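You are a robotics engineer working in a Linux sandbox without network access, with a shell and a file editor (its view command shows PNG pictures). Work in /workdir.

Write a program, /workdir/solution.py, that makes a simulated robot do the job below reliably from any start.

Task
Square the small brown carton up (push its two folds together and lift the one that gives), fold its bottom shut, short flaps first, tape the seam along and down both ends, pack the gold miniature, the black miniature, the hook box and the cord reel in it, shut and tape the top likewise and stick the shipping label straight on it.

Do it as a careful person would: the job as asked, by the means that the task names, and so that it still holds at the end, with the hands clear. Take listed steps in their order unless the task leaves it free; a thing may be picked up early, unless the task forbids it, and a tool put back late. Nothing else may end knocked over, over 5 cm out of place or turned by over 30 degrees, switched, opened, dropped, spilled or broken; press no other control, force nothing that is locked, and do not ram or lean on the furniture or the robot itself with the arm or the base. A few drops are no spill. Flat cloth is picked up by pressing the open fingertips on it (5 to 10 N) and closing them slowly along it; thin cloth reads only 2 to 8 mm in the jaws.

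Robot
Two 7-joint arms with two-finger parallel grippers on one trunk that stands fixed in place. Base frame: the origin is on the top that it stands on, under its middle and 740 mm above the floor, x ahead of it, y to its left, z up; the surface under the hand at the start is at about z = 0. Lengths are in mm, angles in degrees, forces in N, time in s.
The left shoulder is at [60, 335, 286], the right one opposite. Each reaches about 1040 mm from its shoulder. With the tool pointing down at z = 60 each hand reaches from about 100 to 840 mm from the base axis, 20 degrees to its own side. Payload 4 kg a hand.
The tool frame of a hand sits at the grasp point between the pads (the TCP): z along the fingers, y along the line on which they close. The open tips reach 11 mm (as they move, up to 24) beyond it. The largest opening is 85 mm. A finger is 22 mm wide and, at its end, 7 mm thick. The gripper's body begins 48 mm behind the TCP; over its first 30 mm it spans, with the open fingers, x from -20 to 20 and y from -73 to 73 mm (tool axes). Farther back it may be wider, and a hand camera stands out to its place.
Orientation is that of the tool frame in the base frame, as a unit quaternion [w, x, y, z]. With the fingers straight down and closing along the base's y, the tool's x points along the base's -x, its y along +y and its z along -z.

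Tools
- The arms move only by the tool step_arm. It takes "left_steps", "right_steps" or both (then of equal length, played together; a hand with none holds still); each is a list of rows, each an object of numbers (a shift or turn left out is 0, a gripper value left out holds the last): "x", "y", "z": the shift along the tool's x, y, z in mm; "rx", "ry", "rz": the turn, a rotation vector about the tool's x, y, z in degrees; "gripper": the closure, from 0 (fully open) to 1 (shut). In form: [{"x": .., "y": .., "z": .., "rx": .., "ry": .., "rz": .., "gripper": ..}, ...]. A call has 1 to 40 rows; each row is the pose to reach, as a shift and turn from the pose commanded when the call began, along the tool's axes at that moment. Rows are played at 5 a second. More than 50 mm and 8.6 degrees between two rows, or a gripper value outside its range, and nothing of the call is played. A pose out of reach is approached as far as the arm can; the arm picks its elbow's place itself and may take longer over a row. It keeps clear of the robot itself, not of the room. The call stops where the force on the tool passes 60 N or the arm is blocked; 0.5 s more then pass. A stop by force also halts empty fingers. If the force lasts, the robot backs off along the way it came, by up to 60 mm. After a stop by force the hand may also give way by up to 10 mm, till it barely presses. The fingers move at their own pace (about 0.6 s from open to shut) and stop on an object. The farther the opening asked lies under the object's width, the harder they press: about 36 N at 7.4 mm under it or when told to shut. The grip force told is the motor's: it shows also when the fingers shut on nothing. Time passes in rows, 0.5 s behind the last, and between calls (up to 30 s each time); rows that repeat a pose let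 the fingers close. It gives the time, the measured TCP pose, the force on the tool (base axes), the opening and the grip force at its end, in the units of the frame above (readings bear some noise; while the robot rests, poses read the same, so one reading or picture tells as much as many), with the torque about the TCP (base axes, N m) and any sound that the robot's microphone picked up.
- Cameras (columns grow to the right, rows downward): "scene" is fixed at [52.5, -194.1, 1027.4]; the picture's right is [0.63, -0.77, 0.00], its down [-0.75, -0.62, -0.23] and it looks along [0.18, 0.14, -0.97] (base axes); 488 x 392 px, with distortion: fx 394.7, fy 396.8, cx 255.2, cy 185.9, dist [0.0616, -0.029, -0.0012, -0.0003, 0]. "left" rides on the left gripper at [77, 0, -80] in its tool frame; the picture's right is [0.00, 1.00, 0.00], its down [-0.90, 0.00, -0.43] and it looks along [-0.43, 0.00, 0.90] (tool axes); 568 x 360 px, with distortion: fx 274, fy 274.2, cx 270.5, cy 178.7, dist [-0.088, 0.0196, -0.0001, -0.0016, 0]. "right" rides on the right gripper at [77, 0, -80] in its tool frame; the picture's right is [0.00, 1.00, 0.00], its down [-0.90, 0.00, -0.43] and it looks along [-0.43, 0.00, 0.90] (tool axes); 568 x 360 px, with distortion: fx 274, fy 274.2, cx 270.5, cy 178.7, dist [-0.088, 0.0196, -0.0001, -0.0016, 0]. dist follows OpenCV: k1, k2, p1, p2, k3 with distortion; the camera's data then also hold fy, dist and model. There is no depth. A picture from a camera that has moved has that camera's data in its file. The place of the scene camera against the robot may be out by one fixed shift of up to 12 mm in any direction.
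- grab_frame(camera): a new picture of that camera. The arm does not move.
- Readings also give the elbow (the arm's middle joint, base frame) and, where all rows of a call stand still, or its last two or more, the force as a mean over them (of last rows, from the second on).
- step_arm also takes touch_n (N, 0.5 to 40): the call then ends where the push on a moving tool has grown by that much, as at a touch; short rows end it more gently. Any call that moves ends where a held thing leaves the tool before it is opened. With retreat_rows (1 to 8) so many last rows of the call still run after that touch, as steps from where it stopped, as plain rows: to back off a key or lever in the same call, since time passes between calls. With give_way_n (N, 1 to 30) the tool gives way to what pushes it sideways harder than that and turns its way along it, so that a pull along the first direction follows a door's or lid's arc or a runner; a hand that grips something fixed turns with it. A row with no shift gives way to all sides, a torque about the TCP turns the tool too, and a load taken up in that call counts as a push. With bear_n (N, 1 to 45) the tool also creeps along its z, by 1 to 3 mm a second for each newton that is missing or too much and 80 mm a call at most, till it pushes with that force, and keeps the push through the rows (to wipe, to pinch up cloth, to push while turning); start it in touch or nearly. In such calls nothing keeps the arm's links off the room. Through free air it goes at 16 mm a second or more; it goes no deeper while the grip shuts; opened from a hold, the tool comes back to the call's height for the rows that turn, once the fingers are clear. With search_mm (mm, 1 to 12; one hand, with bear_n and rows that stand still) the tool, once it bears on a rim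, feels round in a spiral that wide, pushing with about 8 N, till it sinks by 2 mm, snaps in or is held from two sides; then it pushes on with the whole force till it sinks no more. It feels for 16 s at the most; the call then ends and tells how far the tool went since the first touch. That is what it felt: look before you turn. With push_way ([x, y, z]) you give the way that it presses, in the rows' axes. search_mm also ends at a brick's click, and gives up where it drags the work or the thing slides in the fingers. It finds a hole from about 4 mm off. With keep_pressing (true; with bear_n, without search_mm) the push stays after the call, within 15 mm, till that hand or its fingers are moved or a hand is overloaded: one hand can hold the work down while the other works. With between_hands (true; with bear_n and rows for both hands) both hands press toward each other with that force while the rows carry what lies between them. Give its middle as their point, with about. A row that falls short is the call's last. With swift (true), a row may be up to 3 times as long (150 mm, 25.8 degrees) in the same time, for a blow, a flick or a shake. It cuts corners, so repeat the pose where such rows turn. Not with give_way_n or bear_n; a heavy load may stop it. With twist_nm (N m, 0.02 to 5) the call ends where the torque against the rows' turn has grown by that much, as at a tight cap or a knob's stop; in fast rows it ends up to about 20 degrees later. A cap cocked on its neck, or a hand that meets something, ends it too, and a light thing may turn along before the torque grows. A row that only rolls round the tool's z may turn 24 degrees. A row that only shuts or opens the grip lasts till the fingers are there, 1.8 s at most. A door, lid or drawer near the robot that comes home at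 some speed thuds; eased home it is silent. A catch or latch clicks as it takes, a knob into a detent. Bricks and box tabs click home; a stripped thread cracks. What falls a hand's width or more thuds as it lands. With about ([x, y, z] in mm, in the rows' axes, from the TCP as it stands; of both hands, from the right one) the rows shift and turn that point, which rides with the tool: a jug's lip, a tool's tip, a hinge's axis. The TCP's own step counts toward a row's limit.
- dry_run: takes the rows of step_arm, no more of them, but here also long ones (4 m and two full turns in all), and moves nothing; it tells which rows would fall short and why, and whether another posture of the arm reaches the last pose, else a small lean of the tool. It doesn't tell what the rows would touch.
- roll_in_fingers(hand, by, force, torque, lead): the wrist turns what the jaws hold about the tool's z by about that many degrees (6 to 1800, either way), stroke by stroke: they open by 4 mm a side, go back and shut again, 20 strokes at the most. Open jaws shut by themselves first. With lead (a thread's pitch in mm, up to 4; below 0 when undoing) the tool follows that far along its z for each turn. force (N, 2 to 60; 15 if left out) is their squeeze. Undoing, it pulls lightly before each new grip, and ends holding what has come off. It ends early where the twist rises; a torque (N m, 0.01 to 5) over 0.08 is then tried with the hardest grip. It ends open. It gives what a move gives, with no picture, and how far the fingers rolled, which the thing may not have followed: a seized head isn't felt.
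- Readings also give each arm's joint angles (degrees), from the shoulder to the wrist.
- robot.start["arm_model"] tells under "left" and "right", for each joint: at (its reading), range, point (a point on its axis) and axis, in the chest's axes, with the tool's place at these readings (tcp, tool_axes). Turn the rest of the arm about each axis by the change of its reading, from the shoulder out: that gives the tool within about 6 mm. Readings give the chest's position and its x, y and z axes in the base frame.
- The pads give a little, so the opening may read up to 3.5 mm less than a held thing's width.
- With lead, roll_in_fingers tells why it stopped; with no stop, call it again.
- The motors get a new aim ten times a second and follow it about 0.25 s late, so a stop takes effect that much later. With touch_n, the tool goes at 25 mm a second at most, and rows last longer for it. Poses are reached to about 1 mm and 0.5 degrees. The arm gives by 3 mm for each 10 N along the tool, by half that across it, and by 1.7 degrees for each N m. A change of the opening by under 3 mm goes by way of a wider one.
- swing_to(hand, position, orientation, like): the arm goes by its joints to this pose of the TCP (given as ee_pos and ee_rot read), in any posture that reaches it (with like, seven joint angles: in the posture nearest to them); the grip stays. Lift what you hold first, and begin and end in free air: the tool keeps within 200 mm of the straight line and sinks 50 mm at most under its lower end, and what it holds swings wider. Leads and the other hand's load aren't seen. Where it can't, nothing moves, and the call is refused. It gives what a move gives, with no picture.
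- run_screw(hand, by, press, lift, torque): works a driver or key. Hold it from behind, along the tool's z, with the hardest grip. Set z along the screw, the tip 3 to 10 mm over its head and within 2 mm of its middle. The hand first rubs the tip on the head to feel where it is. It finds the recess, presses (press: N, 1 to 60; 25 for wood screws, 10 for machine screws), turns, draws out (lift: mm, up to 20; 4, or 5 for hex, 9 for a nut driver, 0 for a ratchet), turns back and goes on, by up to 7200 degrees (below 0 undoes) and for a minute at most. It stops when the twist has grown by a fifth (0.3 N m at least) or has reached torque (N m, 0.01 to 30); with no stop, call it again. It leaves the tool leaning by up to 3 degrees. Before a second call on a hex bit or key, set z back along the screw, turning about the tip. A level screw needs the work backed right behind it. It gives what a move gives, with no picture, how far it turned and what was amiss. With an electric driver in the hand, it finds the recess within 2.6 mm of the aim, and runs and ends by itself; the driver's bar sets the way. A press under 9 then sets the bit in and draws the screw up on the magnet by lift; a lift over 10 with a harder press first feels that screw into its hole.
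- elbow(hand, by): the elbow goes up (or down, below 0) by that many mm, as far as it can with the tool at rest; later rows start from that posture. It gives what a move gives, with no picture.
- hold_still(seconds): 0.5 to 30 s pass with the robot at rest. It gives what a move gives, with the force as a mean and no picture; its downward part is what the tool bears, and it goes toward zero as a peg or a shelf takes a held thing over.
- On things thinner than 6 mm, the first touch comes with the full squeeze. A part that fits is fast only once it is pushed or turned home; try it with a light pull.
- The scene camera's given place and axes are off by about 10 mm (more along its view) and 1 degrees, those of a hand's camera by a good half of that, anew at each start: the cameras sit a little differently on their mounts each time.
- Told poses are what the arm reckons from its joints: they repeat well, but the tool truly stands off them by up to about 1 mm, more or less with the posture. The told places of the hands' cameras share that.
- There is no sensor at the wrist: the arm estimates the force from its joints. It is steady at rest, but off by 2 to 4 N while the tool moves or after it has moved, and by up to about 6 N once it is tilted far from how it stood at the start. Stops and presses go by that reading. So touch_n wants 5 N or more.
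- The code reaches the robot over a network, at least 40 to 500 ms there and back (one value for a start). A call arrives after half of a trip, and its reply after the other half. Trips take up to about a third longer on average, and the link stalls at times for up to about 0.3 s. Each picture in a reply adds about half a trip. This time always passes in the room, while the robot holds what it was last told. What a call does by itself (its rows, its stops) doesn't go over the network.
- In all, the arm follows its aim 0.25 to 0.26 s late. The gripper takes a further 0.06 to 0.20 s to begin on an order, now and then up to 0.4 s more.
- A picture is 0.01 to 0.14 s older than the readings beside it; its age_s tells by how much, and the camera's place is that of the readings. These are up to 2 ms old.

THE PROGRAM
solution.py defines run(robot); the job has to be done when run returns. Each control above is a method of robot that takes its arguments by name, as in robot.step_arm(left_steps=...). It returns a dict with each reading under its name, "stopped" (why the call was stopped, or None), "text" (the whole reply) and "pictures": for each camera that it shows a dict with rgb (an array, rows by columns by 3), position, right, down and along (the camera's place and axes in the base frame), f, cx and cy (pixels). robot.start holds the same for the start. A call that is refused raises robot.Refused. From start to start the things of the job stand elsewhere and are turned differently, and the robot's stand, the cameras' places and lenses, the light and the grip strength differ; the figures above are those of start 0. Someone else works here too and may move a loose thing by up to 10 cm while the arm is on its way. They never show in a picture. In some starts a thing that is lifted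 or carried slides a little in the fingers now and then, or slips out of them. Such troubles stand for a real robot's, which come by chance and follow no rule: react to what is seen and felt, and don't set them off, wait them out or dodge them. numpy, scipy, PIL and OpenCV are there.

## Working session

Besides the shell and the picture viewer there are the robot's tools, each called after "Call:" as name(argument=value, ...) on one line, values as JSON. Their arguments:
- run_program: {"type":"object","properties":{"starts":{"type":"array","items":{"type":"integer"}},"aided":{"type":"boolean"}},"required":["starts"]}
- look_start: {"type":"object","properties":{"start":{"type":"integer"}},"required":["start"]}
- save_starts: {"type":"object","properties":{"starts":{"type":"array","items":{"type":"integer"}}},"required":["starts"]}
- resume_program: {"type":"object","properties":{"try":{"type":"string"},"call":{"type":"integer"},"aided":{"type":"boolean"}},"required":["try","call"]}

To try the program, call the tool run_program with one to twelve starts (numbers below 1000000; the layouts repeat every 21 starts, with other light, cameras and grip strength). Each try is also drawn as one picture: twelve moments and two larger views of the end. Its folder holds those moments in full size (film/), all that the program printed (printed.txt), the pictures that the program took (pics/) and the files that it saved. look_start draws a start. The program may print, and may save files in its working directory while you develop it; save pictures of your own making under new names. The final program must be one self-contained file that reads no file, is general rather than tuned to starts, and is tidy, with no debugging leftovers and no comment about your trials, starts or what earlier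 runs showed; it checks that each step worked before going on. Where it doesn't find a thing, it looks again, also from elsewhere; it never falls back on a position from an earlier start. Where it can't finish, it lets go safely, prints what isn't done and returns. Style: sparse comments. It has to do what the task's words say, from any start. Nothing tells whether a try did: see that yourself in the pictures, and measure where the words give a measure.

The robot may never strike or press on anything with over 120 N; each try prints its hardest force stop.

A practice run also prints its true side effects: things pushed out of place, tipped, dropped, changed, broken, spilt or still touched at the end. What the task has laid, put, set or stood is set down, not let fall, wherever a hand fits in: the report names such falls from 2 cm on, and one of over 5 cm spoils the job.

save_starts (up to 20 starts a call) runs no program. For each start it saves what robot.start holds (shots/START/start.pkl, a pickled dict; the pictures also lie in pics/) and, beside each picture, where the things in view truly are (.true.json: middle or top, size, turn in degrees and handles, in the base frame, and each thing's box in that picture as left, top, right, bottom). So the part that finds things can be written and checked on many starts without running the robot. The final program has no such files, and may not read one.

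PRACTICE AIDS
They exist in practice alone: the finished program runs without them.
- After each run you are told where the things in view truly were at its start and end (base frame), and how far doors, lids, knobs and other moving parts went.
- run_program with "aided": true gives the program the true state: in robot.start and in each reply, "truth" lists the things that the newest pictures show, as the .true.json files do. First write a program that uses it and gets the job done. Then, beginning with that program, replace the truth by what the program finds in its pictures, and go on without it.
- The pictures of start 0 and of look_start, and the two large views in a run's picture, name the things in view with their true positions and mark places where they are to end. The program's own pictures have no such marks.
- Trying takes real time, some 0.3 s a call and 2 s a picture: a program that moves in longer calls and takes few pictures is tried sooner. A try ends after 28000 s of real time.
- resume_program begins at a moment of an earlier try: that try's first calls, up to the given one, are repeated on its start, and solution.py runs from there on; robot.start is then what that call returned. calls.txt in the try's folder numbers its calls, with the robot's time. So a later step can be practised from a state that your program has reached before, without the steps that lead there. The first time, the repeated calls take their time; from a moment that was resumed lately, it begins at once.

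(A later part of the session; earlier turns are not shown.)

```bash
cd /workdir; cat src/p4.py; cat src/p3.py
```

```text
# ---------------------------------------------------------------- hand poses for the single steps

DOWN = frame(-Z, X)
PARK = {'left': (V(300, 470, 300), DOWN), 'right': (V(300, -400, 330), DOWN)}
SURVEY = {'left': [((400, 150, 400), (220, 170, 0), X), ((260, 190, 400), (260, 170, 0), X),
                   ((300, 230, 330), (480, -50, 80), Z), ((330, 200, 430), (330, 120, 0), V(.3, -1, 0)),
                   ((330, 100, 420), (330, 170, 0), V(-.3, -1, 0))],
          'right': [((330, -470, 380), (230, -470, 0), X), ((330, -130, 430), (180, -170, 0), X),
                    ((300, -420, 320), (470, -130, 80), Z), ((280, -300, 430), (300, -230, 0), V(.3, 1, 0)),
                    ((300, -100, 420), (300, -220, 0), V(-.3, 1, 0))]}
LIFT = frame(V(0, -.3, -1), X)
FLOOR = 8
SLOTS = {'gold miniature': (19.5, -45, 90), 'black miniature': (-19.5, -45, 90),
         'hook box': (0, 55, -90), 'cord reel': (0, 55, -90)}


def on_flap(hinge, out, angle, R, radius, gap=0):
    """Shut fingertips on the outside of a flap that is folded in by angle."""
    c, s = np.cos(np.radians(angle)), np.sin(np.radians(angle))
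    normal = c * out + s * Z
    return rolling(hinge + radius * (c * Z - s * out) + (2 + gap) * normal, R, normal)


def gun_at(y, z, steep):
    """The tape gun with its roller at y and z over the seam, and its handle ahead and raised by steep."""
    G = frame(X, V(0, np.cos(np.radians(steep)), -np.sin(np.radians(steep))))
    return V(0, y, z) - G @ ROLLER, G


def pinching(edge, width, slide=(0, 0, 0)):
    """The left hand at the edge of a label that runs along x; its lower pad stays put as the fingers shut.

    slide: the label's shifts and turn in the fingers."""
    Q = rot(Y, 50) @ rot(Z, -slide[2])
    R = frame(Q @ rot(Z, -42) @ X, -Q @ rot(Z, -42) @ Y)
    return edge + Q @ V(11 - slide[0], -slide[1], width / 2) - 24 * R[:, 2], R, width


def laying(lying, z=0.):
    """Where a label's held edge is when that much of its free end lies flat; from the middle of its place."""
    rest = LABEL[0] - lying
    return V(LABEL[0] / 2 - lying - rest * .545, 0, rest * .84 + z)


def rubbing(x, y, z):
    """The right hand's shut fingertips on a label."""
    return touching(V(x, y, z), frame(V(-.3, -.5, -1), X), Z)


def gun_balls(p, R):
    """The tape gun as balls in the frame of a tool that has the pose p, R on it."""
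    balls = np.array([(x, -17, 0, 18) for x in range(-140, -20, 24)] + [(*c, 0, 34) for c in circle(27, *HUB[:2])[::3]]
                     + [(x, y, z, 14) for x, y in ((100, -32), (125, -20), (140, -49)) for z in (-16, 16)], float)
    return np.c_[(balls[:, :3] - p) @ R, balls[:, 3]]


def holding(size, tilt):
    """The hand's pose on a thing, in the thing's frame."""
    width, height = size[1:]
    return (height - 8 if height > 60 else reach(width) + 3 + abs(tilt) / 8) * Z, rot(Y, tilt) @ DOWN


def packing_place(name, size, tilt, packed):
    """A steady place in the carton's frame, near the thing's usual one, and the tilt at which the hand fits in there."""
    walls = [Block((145 * s, 0, 0), 0, (100, 400, 200)) for s in (-1, 1)] + [Block((0, 160 * s, 0), 0, (400, 100, 200)) for s in (-1, 1)]
    usual = SLOTS[name]
    spots = [usual[:2]] + list(product(range(-60, 61, 10), range(-75, 76, 10)))
    places = [(x, y, yaw, lean) for (x, y), yaw, lean in product(spots, (90, -90), {tilt, tilt / 2, 0})]
    for x, y, yaw, lean in sorted(places, key=lambda p: np.linalg.norm(np.subtract(p, (*usual, tilt)) * (1, 1, .02, size[2] / 25))):
        under = [b for b in packed if b.gap(Block((x, y, 0), yaw, (size[0], size[1], 200))) < 3]
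        z = max([FLOOR] + [b.c[2] + b.size[2] for b in under])
        steady = not under or any(b.c[2] + b.size[2] == z and b.part(0, 0, b.size - (24, 24, 0)).distance(V(x, y, z)) < 1 for b in under)
        spot = Block((x, y, z), yaw, size)
        hand = placed(hand_balls(min(size[1] + 8, 85)), *spot.put(holding(size, lean)))
        if (steady and z + size[2] < 94 and min(spot.gap(b) for b in walls) > 6
                and min(block_gap(hand, b) for b in walls + packed) > 1):
            return spot, lean
    raise Trouble(f'there is no room for the {name}')


def ways_to_lie(name):
    a, b, c = ITEMS[name][1]
    return [(a, b, c), (a, c, b)] + ([] if name == 'cord reel' else [(max(b, c), min(b, c), a)])


class Rise:
    """How the flat carton slides while it is squared up, and how the hands stand to it meanwhile.

    In the sliding frame the left fold stays at y = 205 and the right fold comes toward it."""
    ANGLES = (0, 8, 14, 20, 26, 33, 41, 50, 62, 76, 90)
    SWEEP = np.r_[0, 10:27:2, 30:51:4, 56:91:7, 110, 129]
    USUAL = V(20, 38, -.68, .02, -.78, .55, -.9, .55, 18)
    LEAST, MOST = V(-30, 0, -1, 0, -1, .25, -1.3, .4, 0), V(40, 42, 0, .4, 0, 1, 0, 1.2, 25)

    def __init__(self, x):
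        self.x, self.knots, self.fold, self.z = x, x[:12].reshape(4, 3), 203, 3
        self.left_x, self.right_x = x[12:14]
        self.leans = [frame(V(a, b, -1), -Y) for a, b in x[14:20].reshape(3, 2)]
        self.pitch = x[20]

    def place(self, angle):
        x, y, yaw = (np.interp(angle, (8, 26, 50, 90), column) for column in self.knots.T)
        return Block((x, y, 0), yaw, FLAT)

    def tube(self):
        return self.place(90).part(0, self.fold - 97, (TUBE[2], TUBE[0], TUBE[1]))

    def lifting(self, y, z):
        """The half-open left hand with the pad of its outer finger at y and the tip at z."""
        return V(self.left_x, y, z) - LIFT @ V(0, 22.5 * np.sign(LIFT[1, 1]), 21), LIFT, 45

    def stopping(self, y, z=6, k=0):
        R = slerp(*self.leans[:2], k)
        return V(self.right_x, y, z) - R @ V(-11, 0, 24), R, 0

    def beside(self):
        return self.place(0).put(self.lifting(215, 3)), self.place(0).put(self.stopping(-213))

    def hands(self, angle):
        """From 90 degrees on the left hand goes on alone; its inner finger then presses the carton on to the bench."""
        squeeze = np.interp(angle, [4, 10, 18, 33, 50, 70, 90], [9.2, 6.3, 4.2, 2.9, 1.7, 1, 0])
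        k, at = np.interp(angle, [30, 90], [0, 1]), self.place(angle)
        t, pushed = np.radians(angle), np.radians(min(angle, 90))
        return (at.put(self.lifting(self.fold - squeeze + 220 * (np.cos(t) - np.cos(pushed)),
                                    self.z + 220 * np.sin(t) - np.interp(angle, [20, 70, 90], [0, 3, 11]))),
                at.put(self.stopping(squeeze - 205 + 220 * (1 - np.cos(pushed)), 6 + 8 * k, k)))

    def leaving(self):
        return [self.place(90).put(self.stopping(y, z, 1)) for y, z in ((-7, 45), (-22, 130), (-37, 265))]

    def clamping(self, z, angle, half):
        """Both hands on the tube's side walls as it turns upright: the left turns it, the right is a pivot."""
        Q, tube = rot(Y, angle), self.tube()
        P = z * Z + Q @ V(-28, 0, 52)
        return (tube.put(rolling(P + half * Y, Q @ rot(Z, self.pitch * angle / 90) @ frame(-Y, X), Y, 85)),
                tube.put(touching(P - half * Y, self.leans[2], -Y)))

    def outside(self, P, angle):
        """How far points are outside the carton."""
        at, t = self.place(angle), np.radians(angle)
        x, y, z = ((P - at.c) @ at.R).T
        y = y - 205 + 220 * np.cos(np.radians(min(angle, 90)))
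        slant, over = y * np.sin(t) - z * np.cos(t), 220 * np.cos(t)
        return np.max([np.abs(x) - 146, z - 220 * np.sin(t) - 10, slant, -slant - 190 * np.sin(t) - 6,
                       y - max(over, 0), min(over, 0) - 190 - y], 0)


def edge_points(block):
    C = block.corners()
    return np.vstack([np.linspace(C[i], C[j], int(np.linalg.norm(C[i] - C[j]) / 14) + 2)
                      for i, j in combinations(range(8), 2) if i ^ j in (1, 2, 4)])


def plan_rise(flat, things, like=None):
    """The Rise that keeps carton and hands clearest of everything, and its least clearance.

    It may begin somewhere else, unless it is to be like an earlier one."""
    blocks = [b for name, thing in things.items() for b in thing if name != 'carton'] + [BRACKET]
    column = np.vstack([np.c_[circle(48, 60, -330), np.full(24, z)] for z in range(40, 240, 25)])
    points = np.vstack([edge_points(b) for b in blocks[:-1]] + [column])
    points = points[(points[:, 0] < 600) & (points[:, 2] < 240) & (np.abs(points[:, 1] + 100) < 380)]
    bracket = edge_points(BRACKET)
    fixed = np.vstack([*COLUMNS.values(), MAST[2:12]])
    balls = {width: hand_balls(width)[6:] for width in (0, 45, 85)}
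    here = V(*flat.c[:2], flat.yaw)

    def rise_of(x):
        return Rise(np.r_[here if like else x[:3], x[3:]])

    def clearances(x):
        rise = rise_of(x)
        at, standing = rise.place(0), rise.tube().part(0, 0, (TUBE[1], TUBE[0], TUBE[2]))
        pairs = [rise.hands(a) for a in Rise.ANGLES] + [rise.beside()]
        pairs += [(pairs[0][0], pose) for pose in rise.leaving()]
        pairs += [rise.clamping(*a) for a in ((113, 0, 120), (232, 0, 93), (260, 90, 93), (146, 90, 115))]
        gaps = [rise.outside(points, a).min() + 3 for a in Rise.SWEEP] + [standing.distance(points).min()]
        # A flap that brushes the bracket gives way.
        gaps += [rise.outside(bracket, a).min() + 8 for a in Rise.ANGLES]
        gaps += [between(flat, at, k).distance(points).min() + 12 for k in (.4, .7)]
        for hand, poses in zip(HANDS, zip(*pairs)):
            B = np.array([placed(balls[width], p, R) for p, R, width in poses])
            gaps += list((np.min([b.distance(B[..., :3]) for b in blocks], 0) - B[..., 3]).min(1))
            gaps += list((np.linalg.norm(B[:, :, None, :3] - fixed[:, :3], axis=3) - B[..., 3:] - fixed[:, 3]).min((1, 2)) - 20)
            gaps += list(np.linalg.norm(B[:, -1, :3] - JOINTS[1] * V(1, SIDE[hand], 1), axis=1) - 240)
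        return np.array(gaps + [(rise.outside(b[6:, :3], a) - b[6:, 3]).min() + 6 for b, a in zip(B, Rise.ANGLES)])

    def misfit(x):
        knots = np.vstack([here, rise_of(x).knots]) * (1, 1, 4)
        return np.r_[np.maximum(16 - clearances(x), 0) ** 1.5 / 2, .02 * np.diff(knots, axis=0).ravel(), .02 * (knots[-1] - (190, -135, -100)),
                     2 * (x[12:] - Rise.USUAL) / (Rise.MOST - Rise.LEAST)]

    guesses = [np.r_[first, (first + 3 * V(*end)) / 4, end, end - V(19, 33, 0), Rise.USUAL]
               for first, end in product((here, V(185, -135, -25)), ((205, -120, -30), (235, -60, -20), (230, -80, -42)))]
    fits = []
    for x in [like.x] if like else guesses:
        fits.append(least_squares(misfit, x, bounds=(np.r_[[-np.inf] * 12, Rise.LEAST], np.r_[[np.inf] * 12, Rise.MOST]), max_nfev=30, ftol=.004,
                                  x_scale=np.r_[[40, 40, 10] * 4, (Rise.MOST - Rise.LEAST) / 3], diff_step=1e-3))
        if clearances(fits[-1].x).min() > 12:
            break
    x = min(fits, key=lambda fit: fit.cost).x
    return rise_of(x), clearances(x).min()


# ---------------------------------------------------------------- moving and looking

MAST = np.array([(0, 0, z, 52) for z in (10, 45)] + [(x, 0, 101, 26) for x in (50, 25, 0, -25, -50)]
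                + [(-.2 * z, 0, 110 + z, 20) for z in range(0, 700, 25)])
BRACKET = Block((14, 0, 92), 0, (120, 48, 19))
COLUMNS = {h: np.array([(60, 330 * SIDE[h], z, 48) for z in range(65, 300, 28)]) for h in HANDS}
ROOM = [BRACKET, Block((300, -800, 0), 0, (2000, 200, 2000)), Block((850, 0, 0), 0, (200, 2000, 2000)),
        Block((630, 0, 785), 0, (600, 2000, 600))]
NOTHING = np.zeros((0, 4))


def other(hand):
    return HANDS[hand == 'left']


def ball_gap(A, B):
    return (np.linalg.norm(A[:, None, :3] - B[:, :3], axis=2) - A[:, 3:] - B[:, 3]).min()


def block_gap(balls, block):
    return (block.distance(balls[:, :3]) - balls[:, 3]).min()


class Rig:
    """The robot, what it was last told, what it carries and what stands round it."""

    def __init__(self, robot):
        self.robot, self.last = robot, robot.start
        self.aim = {h: self.pose(h) for h in HANDS}
        self.load = {h: NOTHING for h in HANDS}
        self.mounts = {h: np.zeros(6) for h in HANDS}
        self.table, self.things = {}, {}
        self.random = np.random.default_rng(0)

    def pose(self, hand):
        w, x, y, z = self.last[hand + '_ee_rot']
        return V(*self.last[hand + '_ee_pos']), Rotation.from_quat([x, y, z, w]).as_matrix()

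    def joints(self, hand):
        return V(*self.last[hand + '_joint angles'])

    def width(self, hand):
        return self.last[hand + '_grip_width']

    def give(self, hand, point=(0, 0, 0)):
        """How far a point of the tool is pushed from where it was told to be."""
        (p, R), (p0, R0) = self.pose(hand), self.aim[hand]
        return p - p0 + (R - R0) @ point

    def balls(self, hand, q=None):
        q = self.joints(hand) if q is None else q
        return np.vstack([placed(self.load[hand], *forward(hand, q)[:2]), arm_balls(hand, q, self.width(hand))])

    def gaps(self, hand, q, rest):
        """Clearances of the arm at q, each less its safety margin; rest: the balls of the other arm."""
        A = self.balls(hand, q)
        blocks = ROOM + [b for thing in self.things.values() for b in thing]
        return np.array([ball_gap(A, rest) - 50, ball_gap(A[:-14], np.vstack([A[-7:], COLUMNS[hand]])) - 35,
                         ball_gap(A, np.vstack([MAST, COLUMNS[other(hand)]])) - 35, (A[:, 2] - A[:, 3]).min() - 30]
                        + [block_gap(A, b) - 25 for b in blocks])

    def clearance(self, hand, q):
        return self.gaps(hand, q, self.balls(other(hand))).min()

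    def move(self, left=None, right=None, v=40, w=7.5, hold=0, within=None, **options):
        """Goes straight through poses (place, axes[, opening]), by v mm and w degrees a row at most.

        Returns False if a touch that was asked for ended the move."""
        ways = {h: way if isinstance(way, list) else [way] for h, way in zip(HANDS, (left, right)) if way is not None}
        if within:
            ways = {h: [within.put(pose) for pose in way] for h, way in ways.items()}
        rows = [{h: self.aim[h] for h in ways}]
        for k in range(max(map(len, ways.values()))):
            begin, end = rows[-1], {h: way[min(k, len(way) - 1)] for h, way in ways.items()}
            n = int(max(max(np.linalg.norm(end[h][0] - begin[h][0]) / v,
                            np.linalg.norm(rvec(begin[h][1].T @ end[h][1])) / w) for h in ways) - 1e-6) + 1
            rows += [{h: (begin[h][0] + (end[h][0] - begin[h][0]) * i / n, slerp(begin[h][1], end[h][1], i / n)) + end[h][2:]
                      for h in ways} for i in range(1, n + 1)]
        rows, failures = rows[1:] + rows[-1:] * hold, 0
        while rows:
            steps = {h + '_steps': [self.row(h, row[h]) for row in rows[:40]] for h in ways}
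            try:
                self.last = self.robot.step_arm(**steps, **options)
            except self.robot.Refused as refusal:
                raise Trouble(f'a move was refused: {refusal}')
            stopped = self.last['stopped']
            short = re.findall(r'(left|right) hand out of reach[^:]*: row (\d+)', self.last['text'])
            done = int(short[0][1]) if short else min(len(rows), 40)
            resting = {h: self.aim[h] for h in HANDS if h not in ways}
            self.aim.update({h: rows[done - 1][h][:2] for h in ways})
            self.aim.update({h: self.pose(h) for h in HANDS if stopped or h in dict(short)})
            if short and not stopped:
                failures += 1
                if failures > 3 or any(np.linalg.norm(self.aim[h][0] - rows[done - 1][h][0]) > 15 for h in ways):
                    raise Trouble(f'the {short[0][0]} hand fell short')
            if not stopped:
                rows = rows[done:]
            elif self.let_go(stopped):
                rest = rows[max(int(re.search(r'row (\d+)', stopped)[1]) - 1, 0):]
                return self.move(**resting, **{h: [row[h] for row in rest] for h in ways}, v=48, w=8.4, **options)
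            elif 'touch_n' in options:
                return False
            else:
                raise Trouble(f'the arm was stopped {stopped}')
            if any(np.linalg.norm(self.give(h)) > 25 for h in ways):
                self.aim.update({h: self.pose(h) for h in ways})
                raise Trouble('the arms were in each other\'s way')
        return True

    def both(self, pairs, **options):
        return self.move(*map(list, zip(*pairs)), **options)

    def go(self, hand, way, **options):
        return self.move(**{hand: way}, **options)

    def grip(self, hand, width):
        self.go(hand, self.aim[hand] + (width,), hold=2)
        return self.width(hand)

    def row(self, hand, pose):
        p, R = self.aim[hand]
        row = dict(zip(('x', 'y', 'z', 'rx', 'ry', 'rz'), np.r_[R.T @ (pose[0] - p), rvec(R.T @ pose[1])].tolist()))
        if len(pose) > 2:
            row['gripper'] = float(np.clip(1 - pose[2] / 85, 0, 1))
        return row

    def let_go(self, stopped):
        """Whether a stop only tells that the fingers came off something that they weren't carrying."""
        if 'held thing left' not in stopped:
            return False
        for hand in HANDS:
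            if len(self.load[hand]) and other(hand) + ' hand' not in stopped:
                raise Slipped(f'the load slipped out of the {hand} hand')
        return True

    def swing(self, hand, q, pose=None):
        p, R = pose[:2] if pose else forward(hand, q)[:2]
        x, y, z, w = Rotation.from_matrix(R).as_quat().tolist()
        self.last = self.robot.swing_to(hand=hand, position=p.tolist(), orientation=[w, x, y, z], like=q.tolist())
        stopped = self.last['stopped']
        self.aim.update({h: self.pose(h) for h in HANDS} if stopped else {hand: (p, R)})
        if stopped and not self.let_go(stopped):
            raise Trouble(f'the arm was stopped {stopped}')
        if stopped:
            self.swing(hand, q, pose)

    def route(self, hand, goal, attempt):
        """Joint angles to go through, clear of all that is known."""
        start, rest = self.joints(hand), self.balls(other(hand))
        need = np.minimum(0, np.minimum(self.gaps(hand, start, rest), self.gaps(hand, goal, rest)) - 3)

        def free(q):
            return (np.minimum(LOW, start) <= q).all() and (q <= np.maximum(HIGH, start)).all() and (self.gaps(hand, q, rest) >= need).all()

        def joined(a, b):
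            ks = np.linspace(0, 1, int(np.abs(b - a).max() / 3) + 2)[1:-1]
            return all(free(a + (b - a) * k) for k in self.random.permutation(ks))

        def cost(a, b):
            return np.linalg.norm((a - b) * (1, 1, .8, 1, .5, .5, .3))

        if attempt < 2 and joined(start, goal):
            return [goal]
        nodes = [start, goal]
        for q, by in product((start, goal), (70 * Z, 150 * Z, 250 * Z, V(90, 0, 90))):
            p, R = forward(hand, q)[:2]
            nodes.append(inverse(hand, p + by, R, q)[0])
        (p0, R0), (p1, R1) = forward(hand, start)[:2], forward(hand, goal)[:2]
        for k, by in product((.25, .5, .7, .85), (0 * Z, 55 * Z, V(30, 0, 55), 120 * Z)):
            nodes.append(inverse(hand, p0 + (p1 - p0) * k + by, slerp(R0, R1, k), start + (goal - start) * k)[0])
        seeds = len(nodes)
        for spread in np.linspace(3, 35, 150 + 150 * attempt):
            a, b = self.random.choice(seeds, 2, replace=False)
            nodes.append(nodes[a] + (nodes[b] - nodes[a]) * self.random.random() + self.random.normal(0, spread, 7))
        nodes = nodes[:2] + [q for q in nodes[2:] if free(q)]
        heap, done = [(0, 0, [0])], set()
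        while heap:
            _, length, path = heappop(heap)
            if path[-1] in done or path == [0, 1] or path[1:] and not joined(nodes[path[-2]], nodes[path[-1]]):
                continue
            if path[-1] == 1:
                return [nodes[k] for k in path[1:]]
            done.add(path[-1])
            for k in set(range(len(nodes))) - done:
                further = length + cost(nodes[path[-1]], nodes[k]) + 10
                heappush(heap, (further + cost(nodes[k], goal), further, path + [k]))

    def travel(self, hand, pose, swivel=0):
        """Goes to a pose through free air, ending in the arm's usual posture."""
        goal, margin = posture(hand, *pose[:2], swivel)
        if margin < 0:
            raise Trouble(f'a place is out of reach of the {hand} hand')
        for attempt in range(5):
            try:
                for q in self.route(hand, goal, attempt) or ():
                    start = self.joints(hand)
                    n = int(np.abs(q - start)[:6].max() / (20 if attempt else 50)) + 1
                    for k in range(1, n + 1):
                        self.swing(hand, start + (q - start) * k / n, pose if q is goal and k == n else None)
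                    if q is goal:
                        return
            except self.robot.Refused:
                pass
        raise Trouble(f'the {hand} arm found no way')

    def view(self, hand, picture):
        view = View(picture, self.mounts[hand])
        fingers = placed(hand_balls(self.width(hand))[:19], *self.pose(hand))
        view.hide(np.vstack([fingers + (0, 0, 0, 4), self.balls(other(hand)) + (0, 0, 0, 8), MAST + (0, 0, 0, 4)]
                            + [c + (0, 0, 0, 7) for c in COLUMNS.values()]))
        if hand in self.table:
            view.sort_colours(self.table[hand])
        return view

    def look(self, hand):
        return self.view(hand, self.robot.grab_frame(camera=hand)['pictures'][hand])

    def look_past_fingers(self, hand):
        if self.width(hand) < 80 and not len(self.load[hand]):
            self.grip(hand, 85)
        return self.look(hand)

    def look_from(self, hand, eyes, target, ups=(X, Y, -Y, -X)):
        """A view of target from the first of the eyes that the camera can get to, or None."""
        for eye in eyes:
            options = []
            for up in ups:
                if np.linalg.norm(np.cross(unit(target - eye), unit(up))) > .4:
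                    pose = looking(eye, target, up)
                    q, margin = posture(hand, *pose)
                    if margin > 6 and self.clearance(hand, q) > -5:
                        options.append((np.linalg.norm((q - self.joints(hand)) * (1, 1, 1, 1, 1, 1, .5)), pose))
            if options:
                self.travel(hand, min(options, key=lambda o: o[0])[1])
                return self.look_past_fingers(hand)
```

```bash
cd /workdir; sed -n 1,380p src/p5.py
```

```text
# ---------------------------------------------------------------- the job

class Job:
    def __init__(self, robot):
        self.rig = Rig(robot)
        self.flat = self.box = self.gun = self.hub = self.label = None
        self.on_gun, self.items, self.packed = ON_GUN, {}, {}

    def steps(self):
        return [('look round', self.survey), ('square the carton up', self.square_up), ('set it ready', self.bring),
                ('shut and tape the bottom', lambda: self.seal(WALLS + FLAP)), ('turn it over', self.turn_over),
                ('pack it', self.pack), ('shut and tape the top', lambda: self.seal(WALLS)),
                ('stick the label on', self.stick_label)]

    def park(self, hand):
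        if np.linalg.norm(self.rig.pose(hand)[0] - PARK[hand][0]) > 10:
            self.rig.travel(hand, PARK[hand])

    def draw_back(self, hands=HANDS):
        rig = self.rig
        for hand in hands:
            p, R = rig.aim[hand]
            back = p - 50 * R[:, 2]
            if p[2] < 335:
                rig.go(hand, [(back, R), (ground(back, max(back[2], 335)), R)], v=20)

    def set_down(self, hands):
        rig = self.rig
        drop = min(rig.aim[h][0][2] for h in hands)
        rig.move(**{h: shifted(rig.aim[h], -drop * Z) for h in hands}, v=5, touch_n=8)

    def move_carton(self, way, **options):
        try:
            self.rig.both(way, **options)
        except Trouble:
            self.set_down(HANDS)
            raise

    def give_up(self):
        rig = self.rig
        for hand in HANDS:
            with suppress(Trouble):
                if len(rig.load[hand]):
                    self.set_down([hand])
            rig.load[hand] = NOTHING
            with suppress(Trouble):
                rig.grip(hand, min(rig.width(hand) + 20, 85))
                self.draw_back([hand])

    # ---- finding things

    def seek(self, what, finder, hand, near, radius, views=()):
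        """Calls finder(views, near, radius), with more views from elsewhere until it finds the thing."""
        views = list(views)
        found = finder(views, near, radius) if views else None
        for x, y, z in ((90, 0, 400), (150, -110, 370), (150, 110, 370), (-20, -90, 430), (-20, 90, 430), (230, 0, 340)):
            if found:
                return found
            eyes = [V(near[0] + x + more, near[1] + y, z) for more in (0, 70, 140)]
            if view := self.rig.look_from(hand, eyes, ground(near)):
                views.append(view)
                found = finder(views, near, radius + 100) if len(views) > 1 else None
        if not found:
            raise Trouble(f"the {what} wasn't found")
        return found

    def note(self, name, thing):
        """Keeps where a thing is, and the room that it takes."""
        blocks = [thing]
        if name == 'label':
            self.label = thing
            self.rig.things['feeder'] = [thing.part(30, 0, (110, 116, LABEL_Z), -LABEL_Z)]
        elif name == 'tape gun':
            self.gun = thing
            blocks = [Block(thing.at(*HUB[:2]), yaw, (106, 44, 58)) for yaw in range(0, 180, 45)]
            blocks += [thing.part(112, -25, (84, 76, 56)), thing.part(-85, -17, (138, 24, 46))]
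        elif name in ITEMS:
            self.items[name] = thing
        self.rig.things[name] = blocks

    def survey(self):
        rig = self.rig
        rig.things = {'unknown': [Block((350, -100, 0), 0, (800, 1100, 105)), Block((620, -150, 0), 0, (260, 700, 265))]}
        views = {h: [rig.view(h, rig.last['pictures'][h])] for h in HANDS}
        rig.move(*[rig.aim[h] + (85,) for h in HANDS])
        for hand in HANDS:
            self.park(other(hand))
            for eye, target, up in SURVEY[hand]:
                if view := rig.look_from(hand, [V(*eye), V(*eye) + 50 * Z], V(*target), [up]):
                    views[hand].append(view)
        left, right = views['left'], views['right']
        points = calibrate(left + right, list(rig.mounts.values()))
        for hand in HANDS:
            rig.table[hand] = table_colour(views[hand])
            for view in views[hand]:
                view.sort_colours(rig.table[hand])
        self.flat = self.seek('carton', find_flat, 'right', V(150, -180), 190, left + right)
        self.note('carton', self.flat)
        self.note('label', self.seek('label', find_label, 'right', V(330, -330), 170, right))
        self.note('tape gun', self.seek('tape gun', find_gun, 'right', V(160, -500), 170, right))
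        for name in ('cord reel', 'gold miniature', 'hook box', 'black miniature'):
            self.note(name, self.seek(name, self.item_finder(name), 'left', V(260, 200), 270, left))
        middle = np.mean([item.c for item in self.items.values()], axis=0)
        self.note('board', self.seek('board', find_board, 'left', middle, 90, left))
        if leaflet := find_leaflet(points):
            rig.things['leaflet'] = leaflet
            del rig.things['unknown']
        else:
            rig.things['leaflet'] = rig.things.pop('unknown')[1:]

    def work_place(self):
        feeder = self.rig.things['feeder'][0].corners()
        x, y = np.clip(self.label.corners()[:, 0].min() - 30, 228, 243), np.clip(feeder[:, 1].max() + 138, -100, -45)
        return Block((x, y, 0), 0, self.box.size)

    def item_finder(self, name, lies=None):
        others = [item for key, item in self.items.items() if key != name]
        lies = lies or [(ITEMS[name][1], BOARD[2])]
        return lambda views, near, radius: find_item(views, name, near, radius, others, lies)

    def view_box(self, hand):
        eyes = [self.box.at(x, SIDE[hand] * y, z) for x, y, z in ((165, 260, 380), (150, 250, 440), (130, 300, 400), (60, 280, 420))]
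        return self.rig.look_from(hand, eyes, self.box.at(z=70))

    def view_top(self):
        top = self.box.size[2]
        eyes = [self.box.at(x, y, top + z) for x, y, z in ((0, -230, 270), (0, -260, 250), (40, -290, 290), (70, -290, 230))]
        return self.rig.look_from('right', eyes, self.box.at(z=top - 40))

    def locate(self, shut, hands=HANDS):
        """Finds the standing carton again and returns the views of it."""
        views = [self.view_box(hand) for hand in hands] + [shut and self.view_top()]
        views = list(filter(None, views))
        self.box = self.seek('carton', lambda views, near, radius: find_box(views, self.box, shut, radius),
                             hands[-1], self.box.c, 20, views)
        self.note('carton', self.box)
        return views

    def set_height(self, height):
        self.box = self.box.part(0, 0, TUBE[:2] + (height,))
        self.note('carton', self.box)

    # ---- squaring and standing up

    def measure_flat(self):
        flat = self.flat
        views = [self.rig.look_from(h, [flat.c + V(x, SIDE[h] * y, z) for x, y, z in ((130, 170, 400), (190, 190, 380), (190, 140, 440))],
                                    flat.at(20, 60 * SIDE[h])) for h in HANDS]
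        self.flat = self.seek('carton', find_flat, 'right', flat.c, 120, filter(None, views))
        self.note('carton', self.flat)

    def hover_over_flat(self, *poses):
        """Whether the carton is still in its place once the hands are over it."""
        rig = self.rig
        poses = [shifted(pose, -135 * pose[1][:, 2]) for pose in poses]
        for hand, pose in zip(HANDS, poses):
            rig.travel(hand, pose)
        rig.move(*poses, hold=1)
        seen = find_flat([rig.look(hand) for hand in HANDS], self.flat.c, 24, .1)
        return seen is not None and seen.off(self.flat) < 16

    def slide(self, goal):
        """Pushes the flat carton over the bench with the left hand's open fingertips on its top."""
        rig, flat = self.rig, self.flat

        def on_top(at, z):
            return at.put(touching(V(35, 20, z), DOWN, Z, 85))

        self.park('right')
        if self.hover_over_flat(on_top(flat, 0)):
            rig.move(on_top(flat, 25), v=25)
            rig.move(on_top(flat, 6), v=4, hold=2)
            way = [between(flat, goal, k) for k in np.linspace(0, 1.05 + 3 / goal.off(flat), int(goal.off(flat) / 8) + 3)]
            rig.move([on_top(at, 6) for at in way[1:]] + [on_top(way[-2], 14), on_top(goal, 110)])
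            self.flat = goal
        self.measure_flat()

    def make_room(self):
        """Returns how to square the carton up, having pushed it to where that can begin."""
        rise, room = plan_rise(self.flat, self.rig.things)
        for _ in range(3):
            if rise.place(0).off(self.flat) < 25:
                now, left = plan_rise(self.flat, self.rig.things, rise)
                if left > min(room - 2, 9):
                    return now
            self.slide(rise.place(0))
        return plan_rise(self.flat, self.rig.things, rise)[0]

    def lift_fold(self, rise):
        """Pushes the two folds together and lifts the left one a little. Returns whether it came."""
        rig, place = self.rig, rise.place(0)
        left, right = rise.beside()
        rig.move(shifted(left, 20 * Z), shifted(right, 20 * Z), v=25)
        felt = rig.move(shifted(left, 8 * Z), right, v=4, touch_n=10)
        if felt:
            rig.move(shifted(left, -10 * Z), v=2, touch_n=6)
            rise.z = 4 + rig.pose('left')[0][2] - left[0][2]
            felt = rise.z < 7.5
        if felt:
            rig.move(rise.lifting(215, rise.z), rise.stopping(-205), within=place, v=4)
            felt = not rig.move(rise.lifting(185, rise.z), within=place, v=2, touch_n=8)
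        if felt:
            rise.fold = (rig.pose('left')[0] - place.put(rise.lifting(0, rise.z))[0]) @ place.R[:, 1]
            rig.move(*rise.hands(0), v=3, hold=2)
            rig.both([rise.hands(a) for a in range(2, 9, 2)], hold=2)
            if self.squeeze(place) > 6:
                return True
        apart = [shifted(rig.aim[h], 10 * SIDE[h] * place.R[:, 1]) for h in HANDS]
        rig.move(*[[pose, shifted(pose, 20 * Z), shifted(pose, -135 * pose[1][:, 2])] for pose in apart], v=20)
        return False

    def square(self):
        rig = self.rig
        for _ in range(4):
            rise = self.make_room()
            if self.hover_over_flat(*rise.beside()) and self.lift_fold(rise):
                break
            self.measure_flat()
        else:
            raise Trouble("the carton's fold didn't rise")
        rig.both([rise.hands(a) for a in np.r_[9:27, 28:51:1.5]], v=12, hold=2)
        self.check_squeeze(rise.place(50), 1.5)
        rig.both([rise.hands(a) for a in range(52, 91, 2)], v=12, hold=2)
        rig.move(right=rise.leaving())
        # Bent well past square, the creases no longer pull the standing carton flat.
        rig.move([rise.hands(a)[0] for a in range(93, 130, 3)], hold=2)
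        rig.move([rise.hands(a)[0] for a in range(126, 89, -3)], hold=2)
        return rise

    def squeeze(self, at):
        """How far what is between the hands pushes them apart."""
        return (self.rig.give('left') - self.rig.give('right')) @ at.R[:, 1]

    def check_squeeze(self, at, least=2):
        if self.squeeze(at) < least:
            raise Slipped("the carton isn't between the hands")

    def stand(self, rise):
        """Stands the tube on its top flaps."""
        rig, tube, half = self.rig, rise.tube(), 97
        across = tube.R[:, 1]
        rig.move(right=rise.clamping(113, 0, half + 25)[1])
        rig.move(right=rise.clamping(113, 0, half + 2)[1], v=8)
        # The lying tube would fall flat, so the left hand turns on the fingertip that holds it.
        (p, R), (goal, turned, _), tilt = rig.aim['left'], rise.clamping(113, 0, half)[0], rot(tube.R[:, 0], -5)
        pad = V(0, 22.5 * np.sign(LIFT[1, 1]), 21)
        way = [(p + (R - Q) @ pad, Q) for Q in (slerp(R, tilt @ turned, k) for k in np.linspace(0, 1, 11)[1:])]
        rig.move(way + [(goal + 13 * across + 15 * Z, tilt @ turned), (goal, turned, 85)], v=15, hold=2)
        rig.move(*rise.clamping(113, 0, half - 4), v=3, hold=2)
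        self.check_squeeze(tube)
        turn = [(119 + 146 * np.sin(np.radians(a)) + 113 * np.cos(np.radians(a)), a) for a in range(0, 91, 6)]
        self.move_carton([rise.clamping(z, a, half - 4) for z, a in turn + [(156, 90)]], v=20, hold=1)
        self.check_squeeze(tube)
        rig.move(*rise.clamping(143, 90, half - 4), v=3, hold=2)
        left, right = rise.clamping(146, 90, half + 20)
        rig.move(left, right, v=5)
        rig.move(shifted(left, 30 * across + 190 * Z), shifted(right, 190 * Z - 10 * across))
        self.box = Block(tube.c, tube.yaw + 90, TUBE)
        self.note('carton', self.box)

    def square_up(self):
        for _ in range(3):
            try:
                return self.stand(self.square())
            except Slipped as slip:
                print(slip)
                self.draw_back()
                self.measure_flat()
        raise Trouble("the carton kept falling flat")

    def carry(self, goal):
        """Takes the open carton by its long flaps and sets it down at goal. Returns whether it caught them."""
        rig, box = self.rig, self.box

        def on_flaps(at, z, width):
            return [at.put((V(95 * s, 0, box.size[2] - 11 + z), frame(-Z, -s * Y), width)) for s in (1, -1)]

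        for hand, pose in zip(HANDS, on_flaps(box, 65, 68)):
            rig.travel(hand, pose)
        rig.move(*on_flaps(box, 65, 68), hold=1)
        caught = rig.move(*on_flaps(box, 0, 68), v=10, touch_n=12)
        if caught:
            rig.move(*on_flaps(box, 0, 0), hold=3)
            caught = min(rig.width(h) for h in HANDS) >= 1
        if caught:
            way = [on_flaps(between(box, goal, k), 15, 0) for k in np.linspace(0, 1, 15)]
            self.move_carton(way + [on_flaps(goal, 0, 0)], v=10, hold=2)
            self.box = goal
        rig.move(*[rig.aim[h] + (42,) for h in HANDS], hold=2)
        rig.move(*on_flaps(self.box, 65, 42), v=25)
        self.note('carton', self.box)
        return caught

    def bring(self):
        """Brings the open carton to the work place."""
        for _ in range(3):
            goal = self.work_place()
            caught = self.carry(goal)
            self.locate(False)
            if caught and self.box.off(goal) < 22:
                return
        raise Trouble("the carton couldn't be carried by its flaps")

    # ---- shutting and taping

    def fold_short_flaps(self, top):
        """Ends with the left hand's open fingers holding both down."""
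        rig, box = self.rig, self.box

        def flap(s, angle, gap=0):
            return on_flap(V(25, 110 * s, top - 3), s * Y, angle, frame(V(-.2, -.62 * s, -1), s * Y), 58, gap)

        def holding(y, z):
            return touching(V(-25, y, top + z), frame(V(.176, 0, -1), X), Z, 85)

        hover = [shifted(flap(s, 0, 25), 80 * Z) for s in (1, -1)]
        for hand, pose in zip(HANDS, hover):
            rig.travel(hand, box.put(pose))
        rig.move(*hover, within=box, hold=2)
        rig.move(flap(1, 0, 20), flap(-1, 0, 20), within=box, v=20)
        rig.both([(flap(1, a), flap(-1, a)) for a in range(0, 96, 5)], within=box, v=8, hold=2)
        rig.move([flap(1, a) for a in range(90, 30, -10)] + [shifted(flap(1, 40), 95 * Z)], within=box)
        rig.travel('left', box.put(holding(30, 130)))
        rig.move(holding(30, 60), within=box, v=20, hold=1)
        rig.move([holding(67.5 - 58 * np.sin(a), 58 * np.cos(a) - 2) for a in np.radians(range(35, 101, 5))], within=box, v=10, hold=2)
        rig.move(right=[shifted(flap(-1, 95), by) for by in (V(0, -40, 50), V(30, -70, 150))], within=box)
        return [holding(10, 20), holding(20, 130)]

    def fold_long_flaps(self, top, withdraw):
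        """Ends with the left hand's open fingers astride the seam."""
        rig, box = self.rig, self.box
        R = frame(V(.34, -.34, -.87), Z)

        def far(angle, gap=0, lean=.78):
            return on_flap(V(95, -78, top), X, angle, frame(V(-lean, 0, -1), -Y), 58, gap)

        def near(angle, gap=0):
            return on_flap(V(-95, -80, top), -X, angle, R, 62, gap)

        def astride(width, z):
            return touching(V(0, -49, top + z) - unit(X + Y) * (85 - width) / 2, R, Z, width)

        rig.travel('right', box.put(shifted(far(0, 25, .5), 70 * Z)))
        rig.move(right=[shifted(far(0, 25, .5), 70 * Z), far(0, 20)], within=box, v=20)
        rig.move(right=[far(a) for a in range(0, 91, 5)] + [far(90, -4)], within=box, v=8, hold=2)
        if withdraw:
            rig.move(withdraw, within=box, v=25)
        else:
            rig.travel('left', box.put(shifted(near(0, 25), 70 * Z)))
        rig.move([shifted(near(0, 25), 70 * Z), near(0, 20)], within=box, v=25)
        rig.move([near(a) for a in range(0, 91, 5)], within=box, v=8, hold=2)
        rig.move([astride(width, 6) for width in (15, 30, 45, 60, 72, 85)] + [astride(85, -2)], within=box, v=6, hold=2)
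        rig.move(right=[shifted(far(90), by) for by in (V(25, 0, 30), V(50, -80, 130))], within=box)
        self.set_height(top)

    def gun_pose(self, gun):
        """The right hand's pose that gives the held gun this pose."""
        return gun[0] + gun[1] @ self.on_gun[0], gun[1] @ self.on_gun[1]

    def over_gun(self, gun, z):
        return self.gun_pose((gun.at(z=GUN_Z + z), gun.R))

    def within_reach(self, gun):
        """The gun as the shutting fingers will turn it, if the wrist has to keep farther from the shoulder."""
        turned = [Block(gun.at(*ON_GUN[0]) - rot(Z, gun.yaw + turn) @ ON_GUN[0], gun.yaw + turn, gun.size) for turn in range(0, 25, 3)]
        return max(turned, key=lambda at: min([posture('right', *self.over_gun(at, z), -35)[1] for z in (0, 40, 160)] + [4]))

    def grasp_gun(self):
        """Takes the gun by its handle, without lifting it, and returns where it lies."""
        rig = self.rig
        self.on_gun = ON_GUN
        self.park('right')
        for _ in range(4):
            rig.travel('right', self.over_gun(self.within_reach(self.gun), 160), -35)
            seen = find_gun([rig.look_past_fingers('right')], self.gun.c, 12)
            if seen and seen.off(self.gun) < 9:
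                gun = self.within_reach(self.gun)
                rig.move(right=self.over_gun(gun, 55) + (55,), v=25)
```

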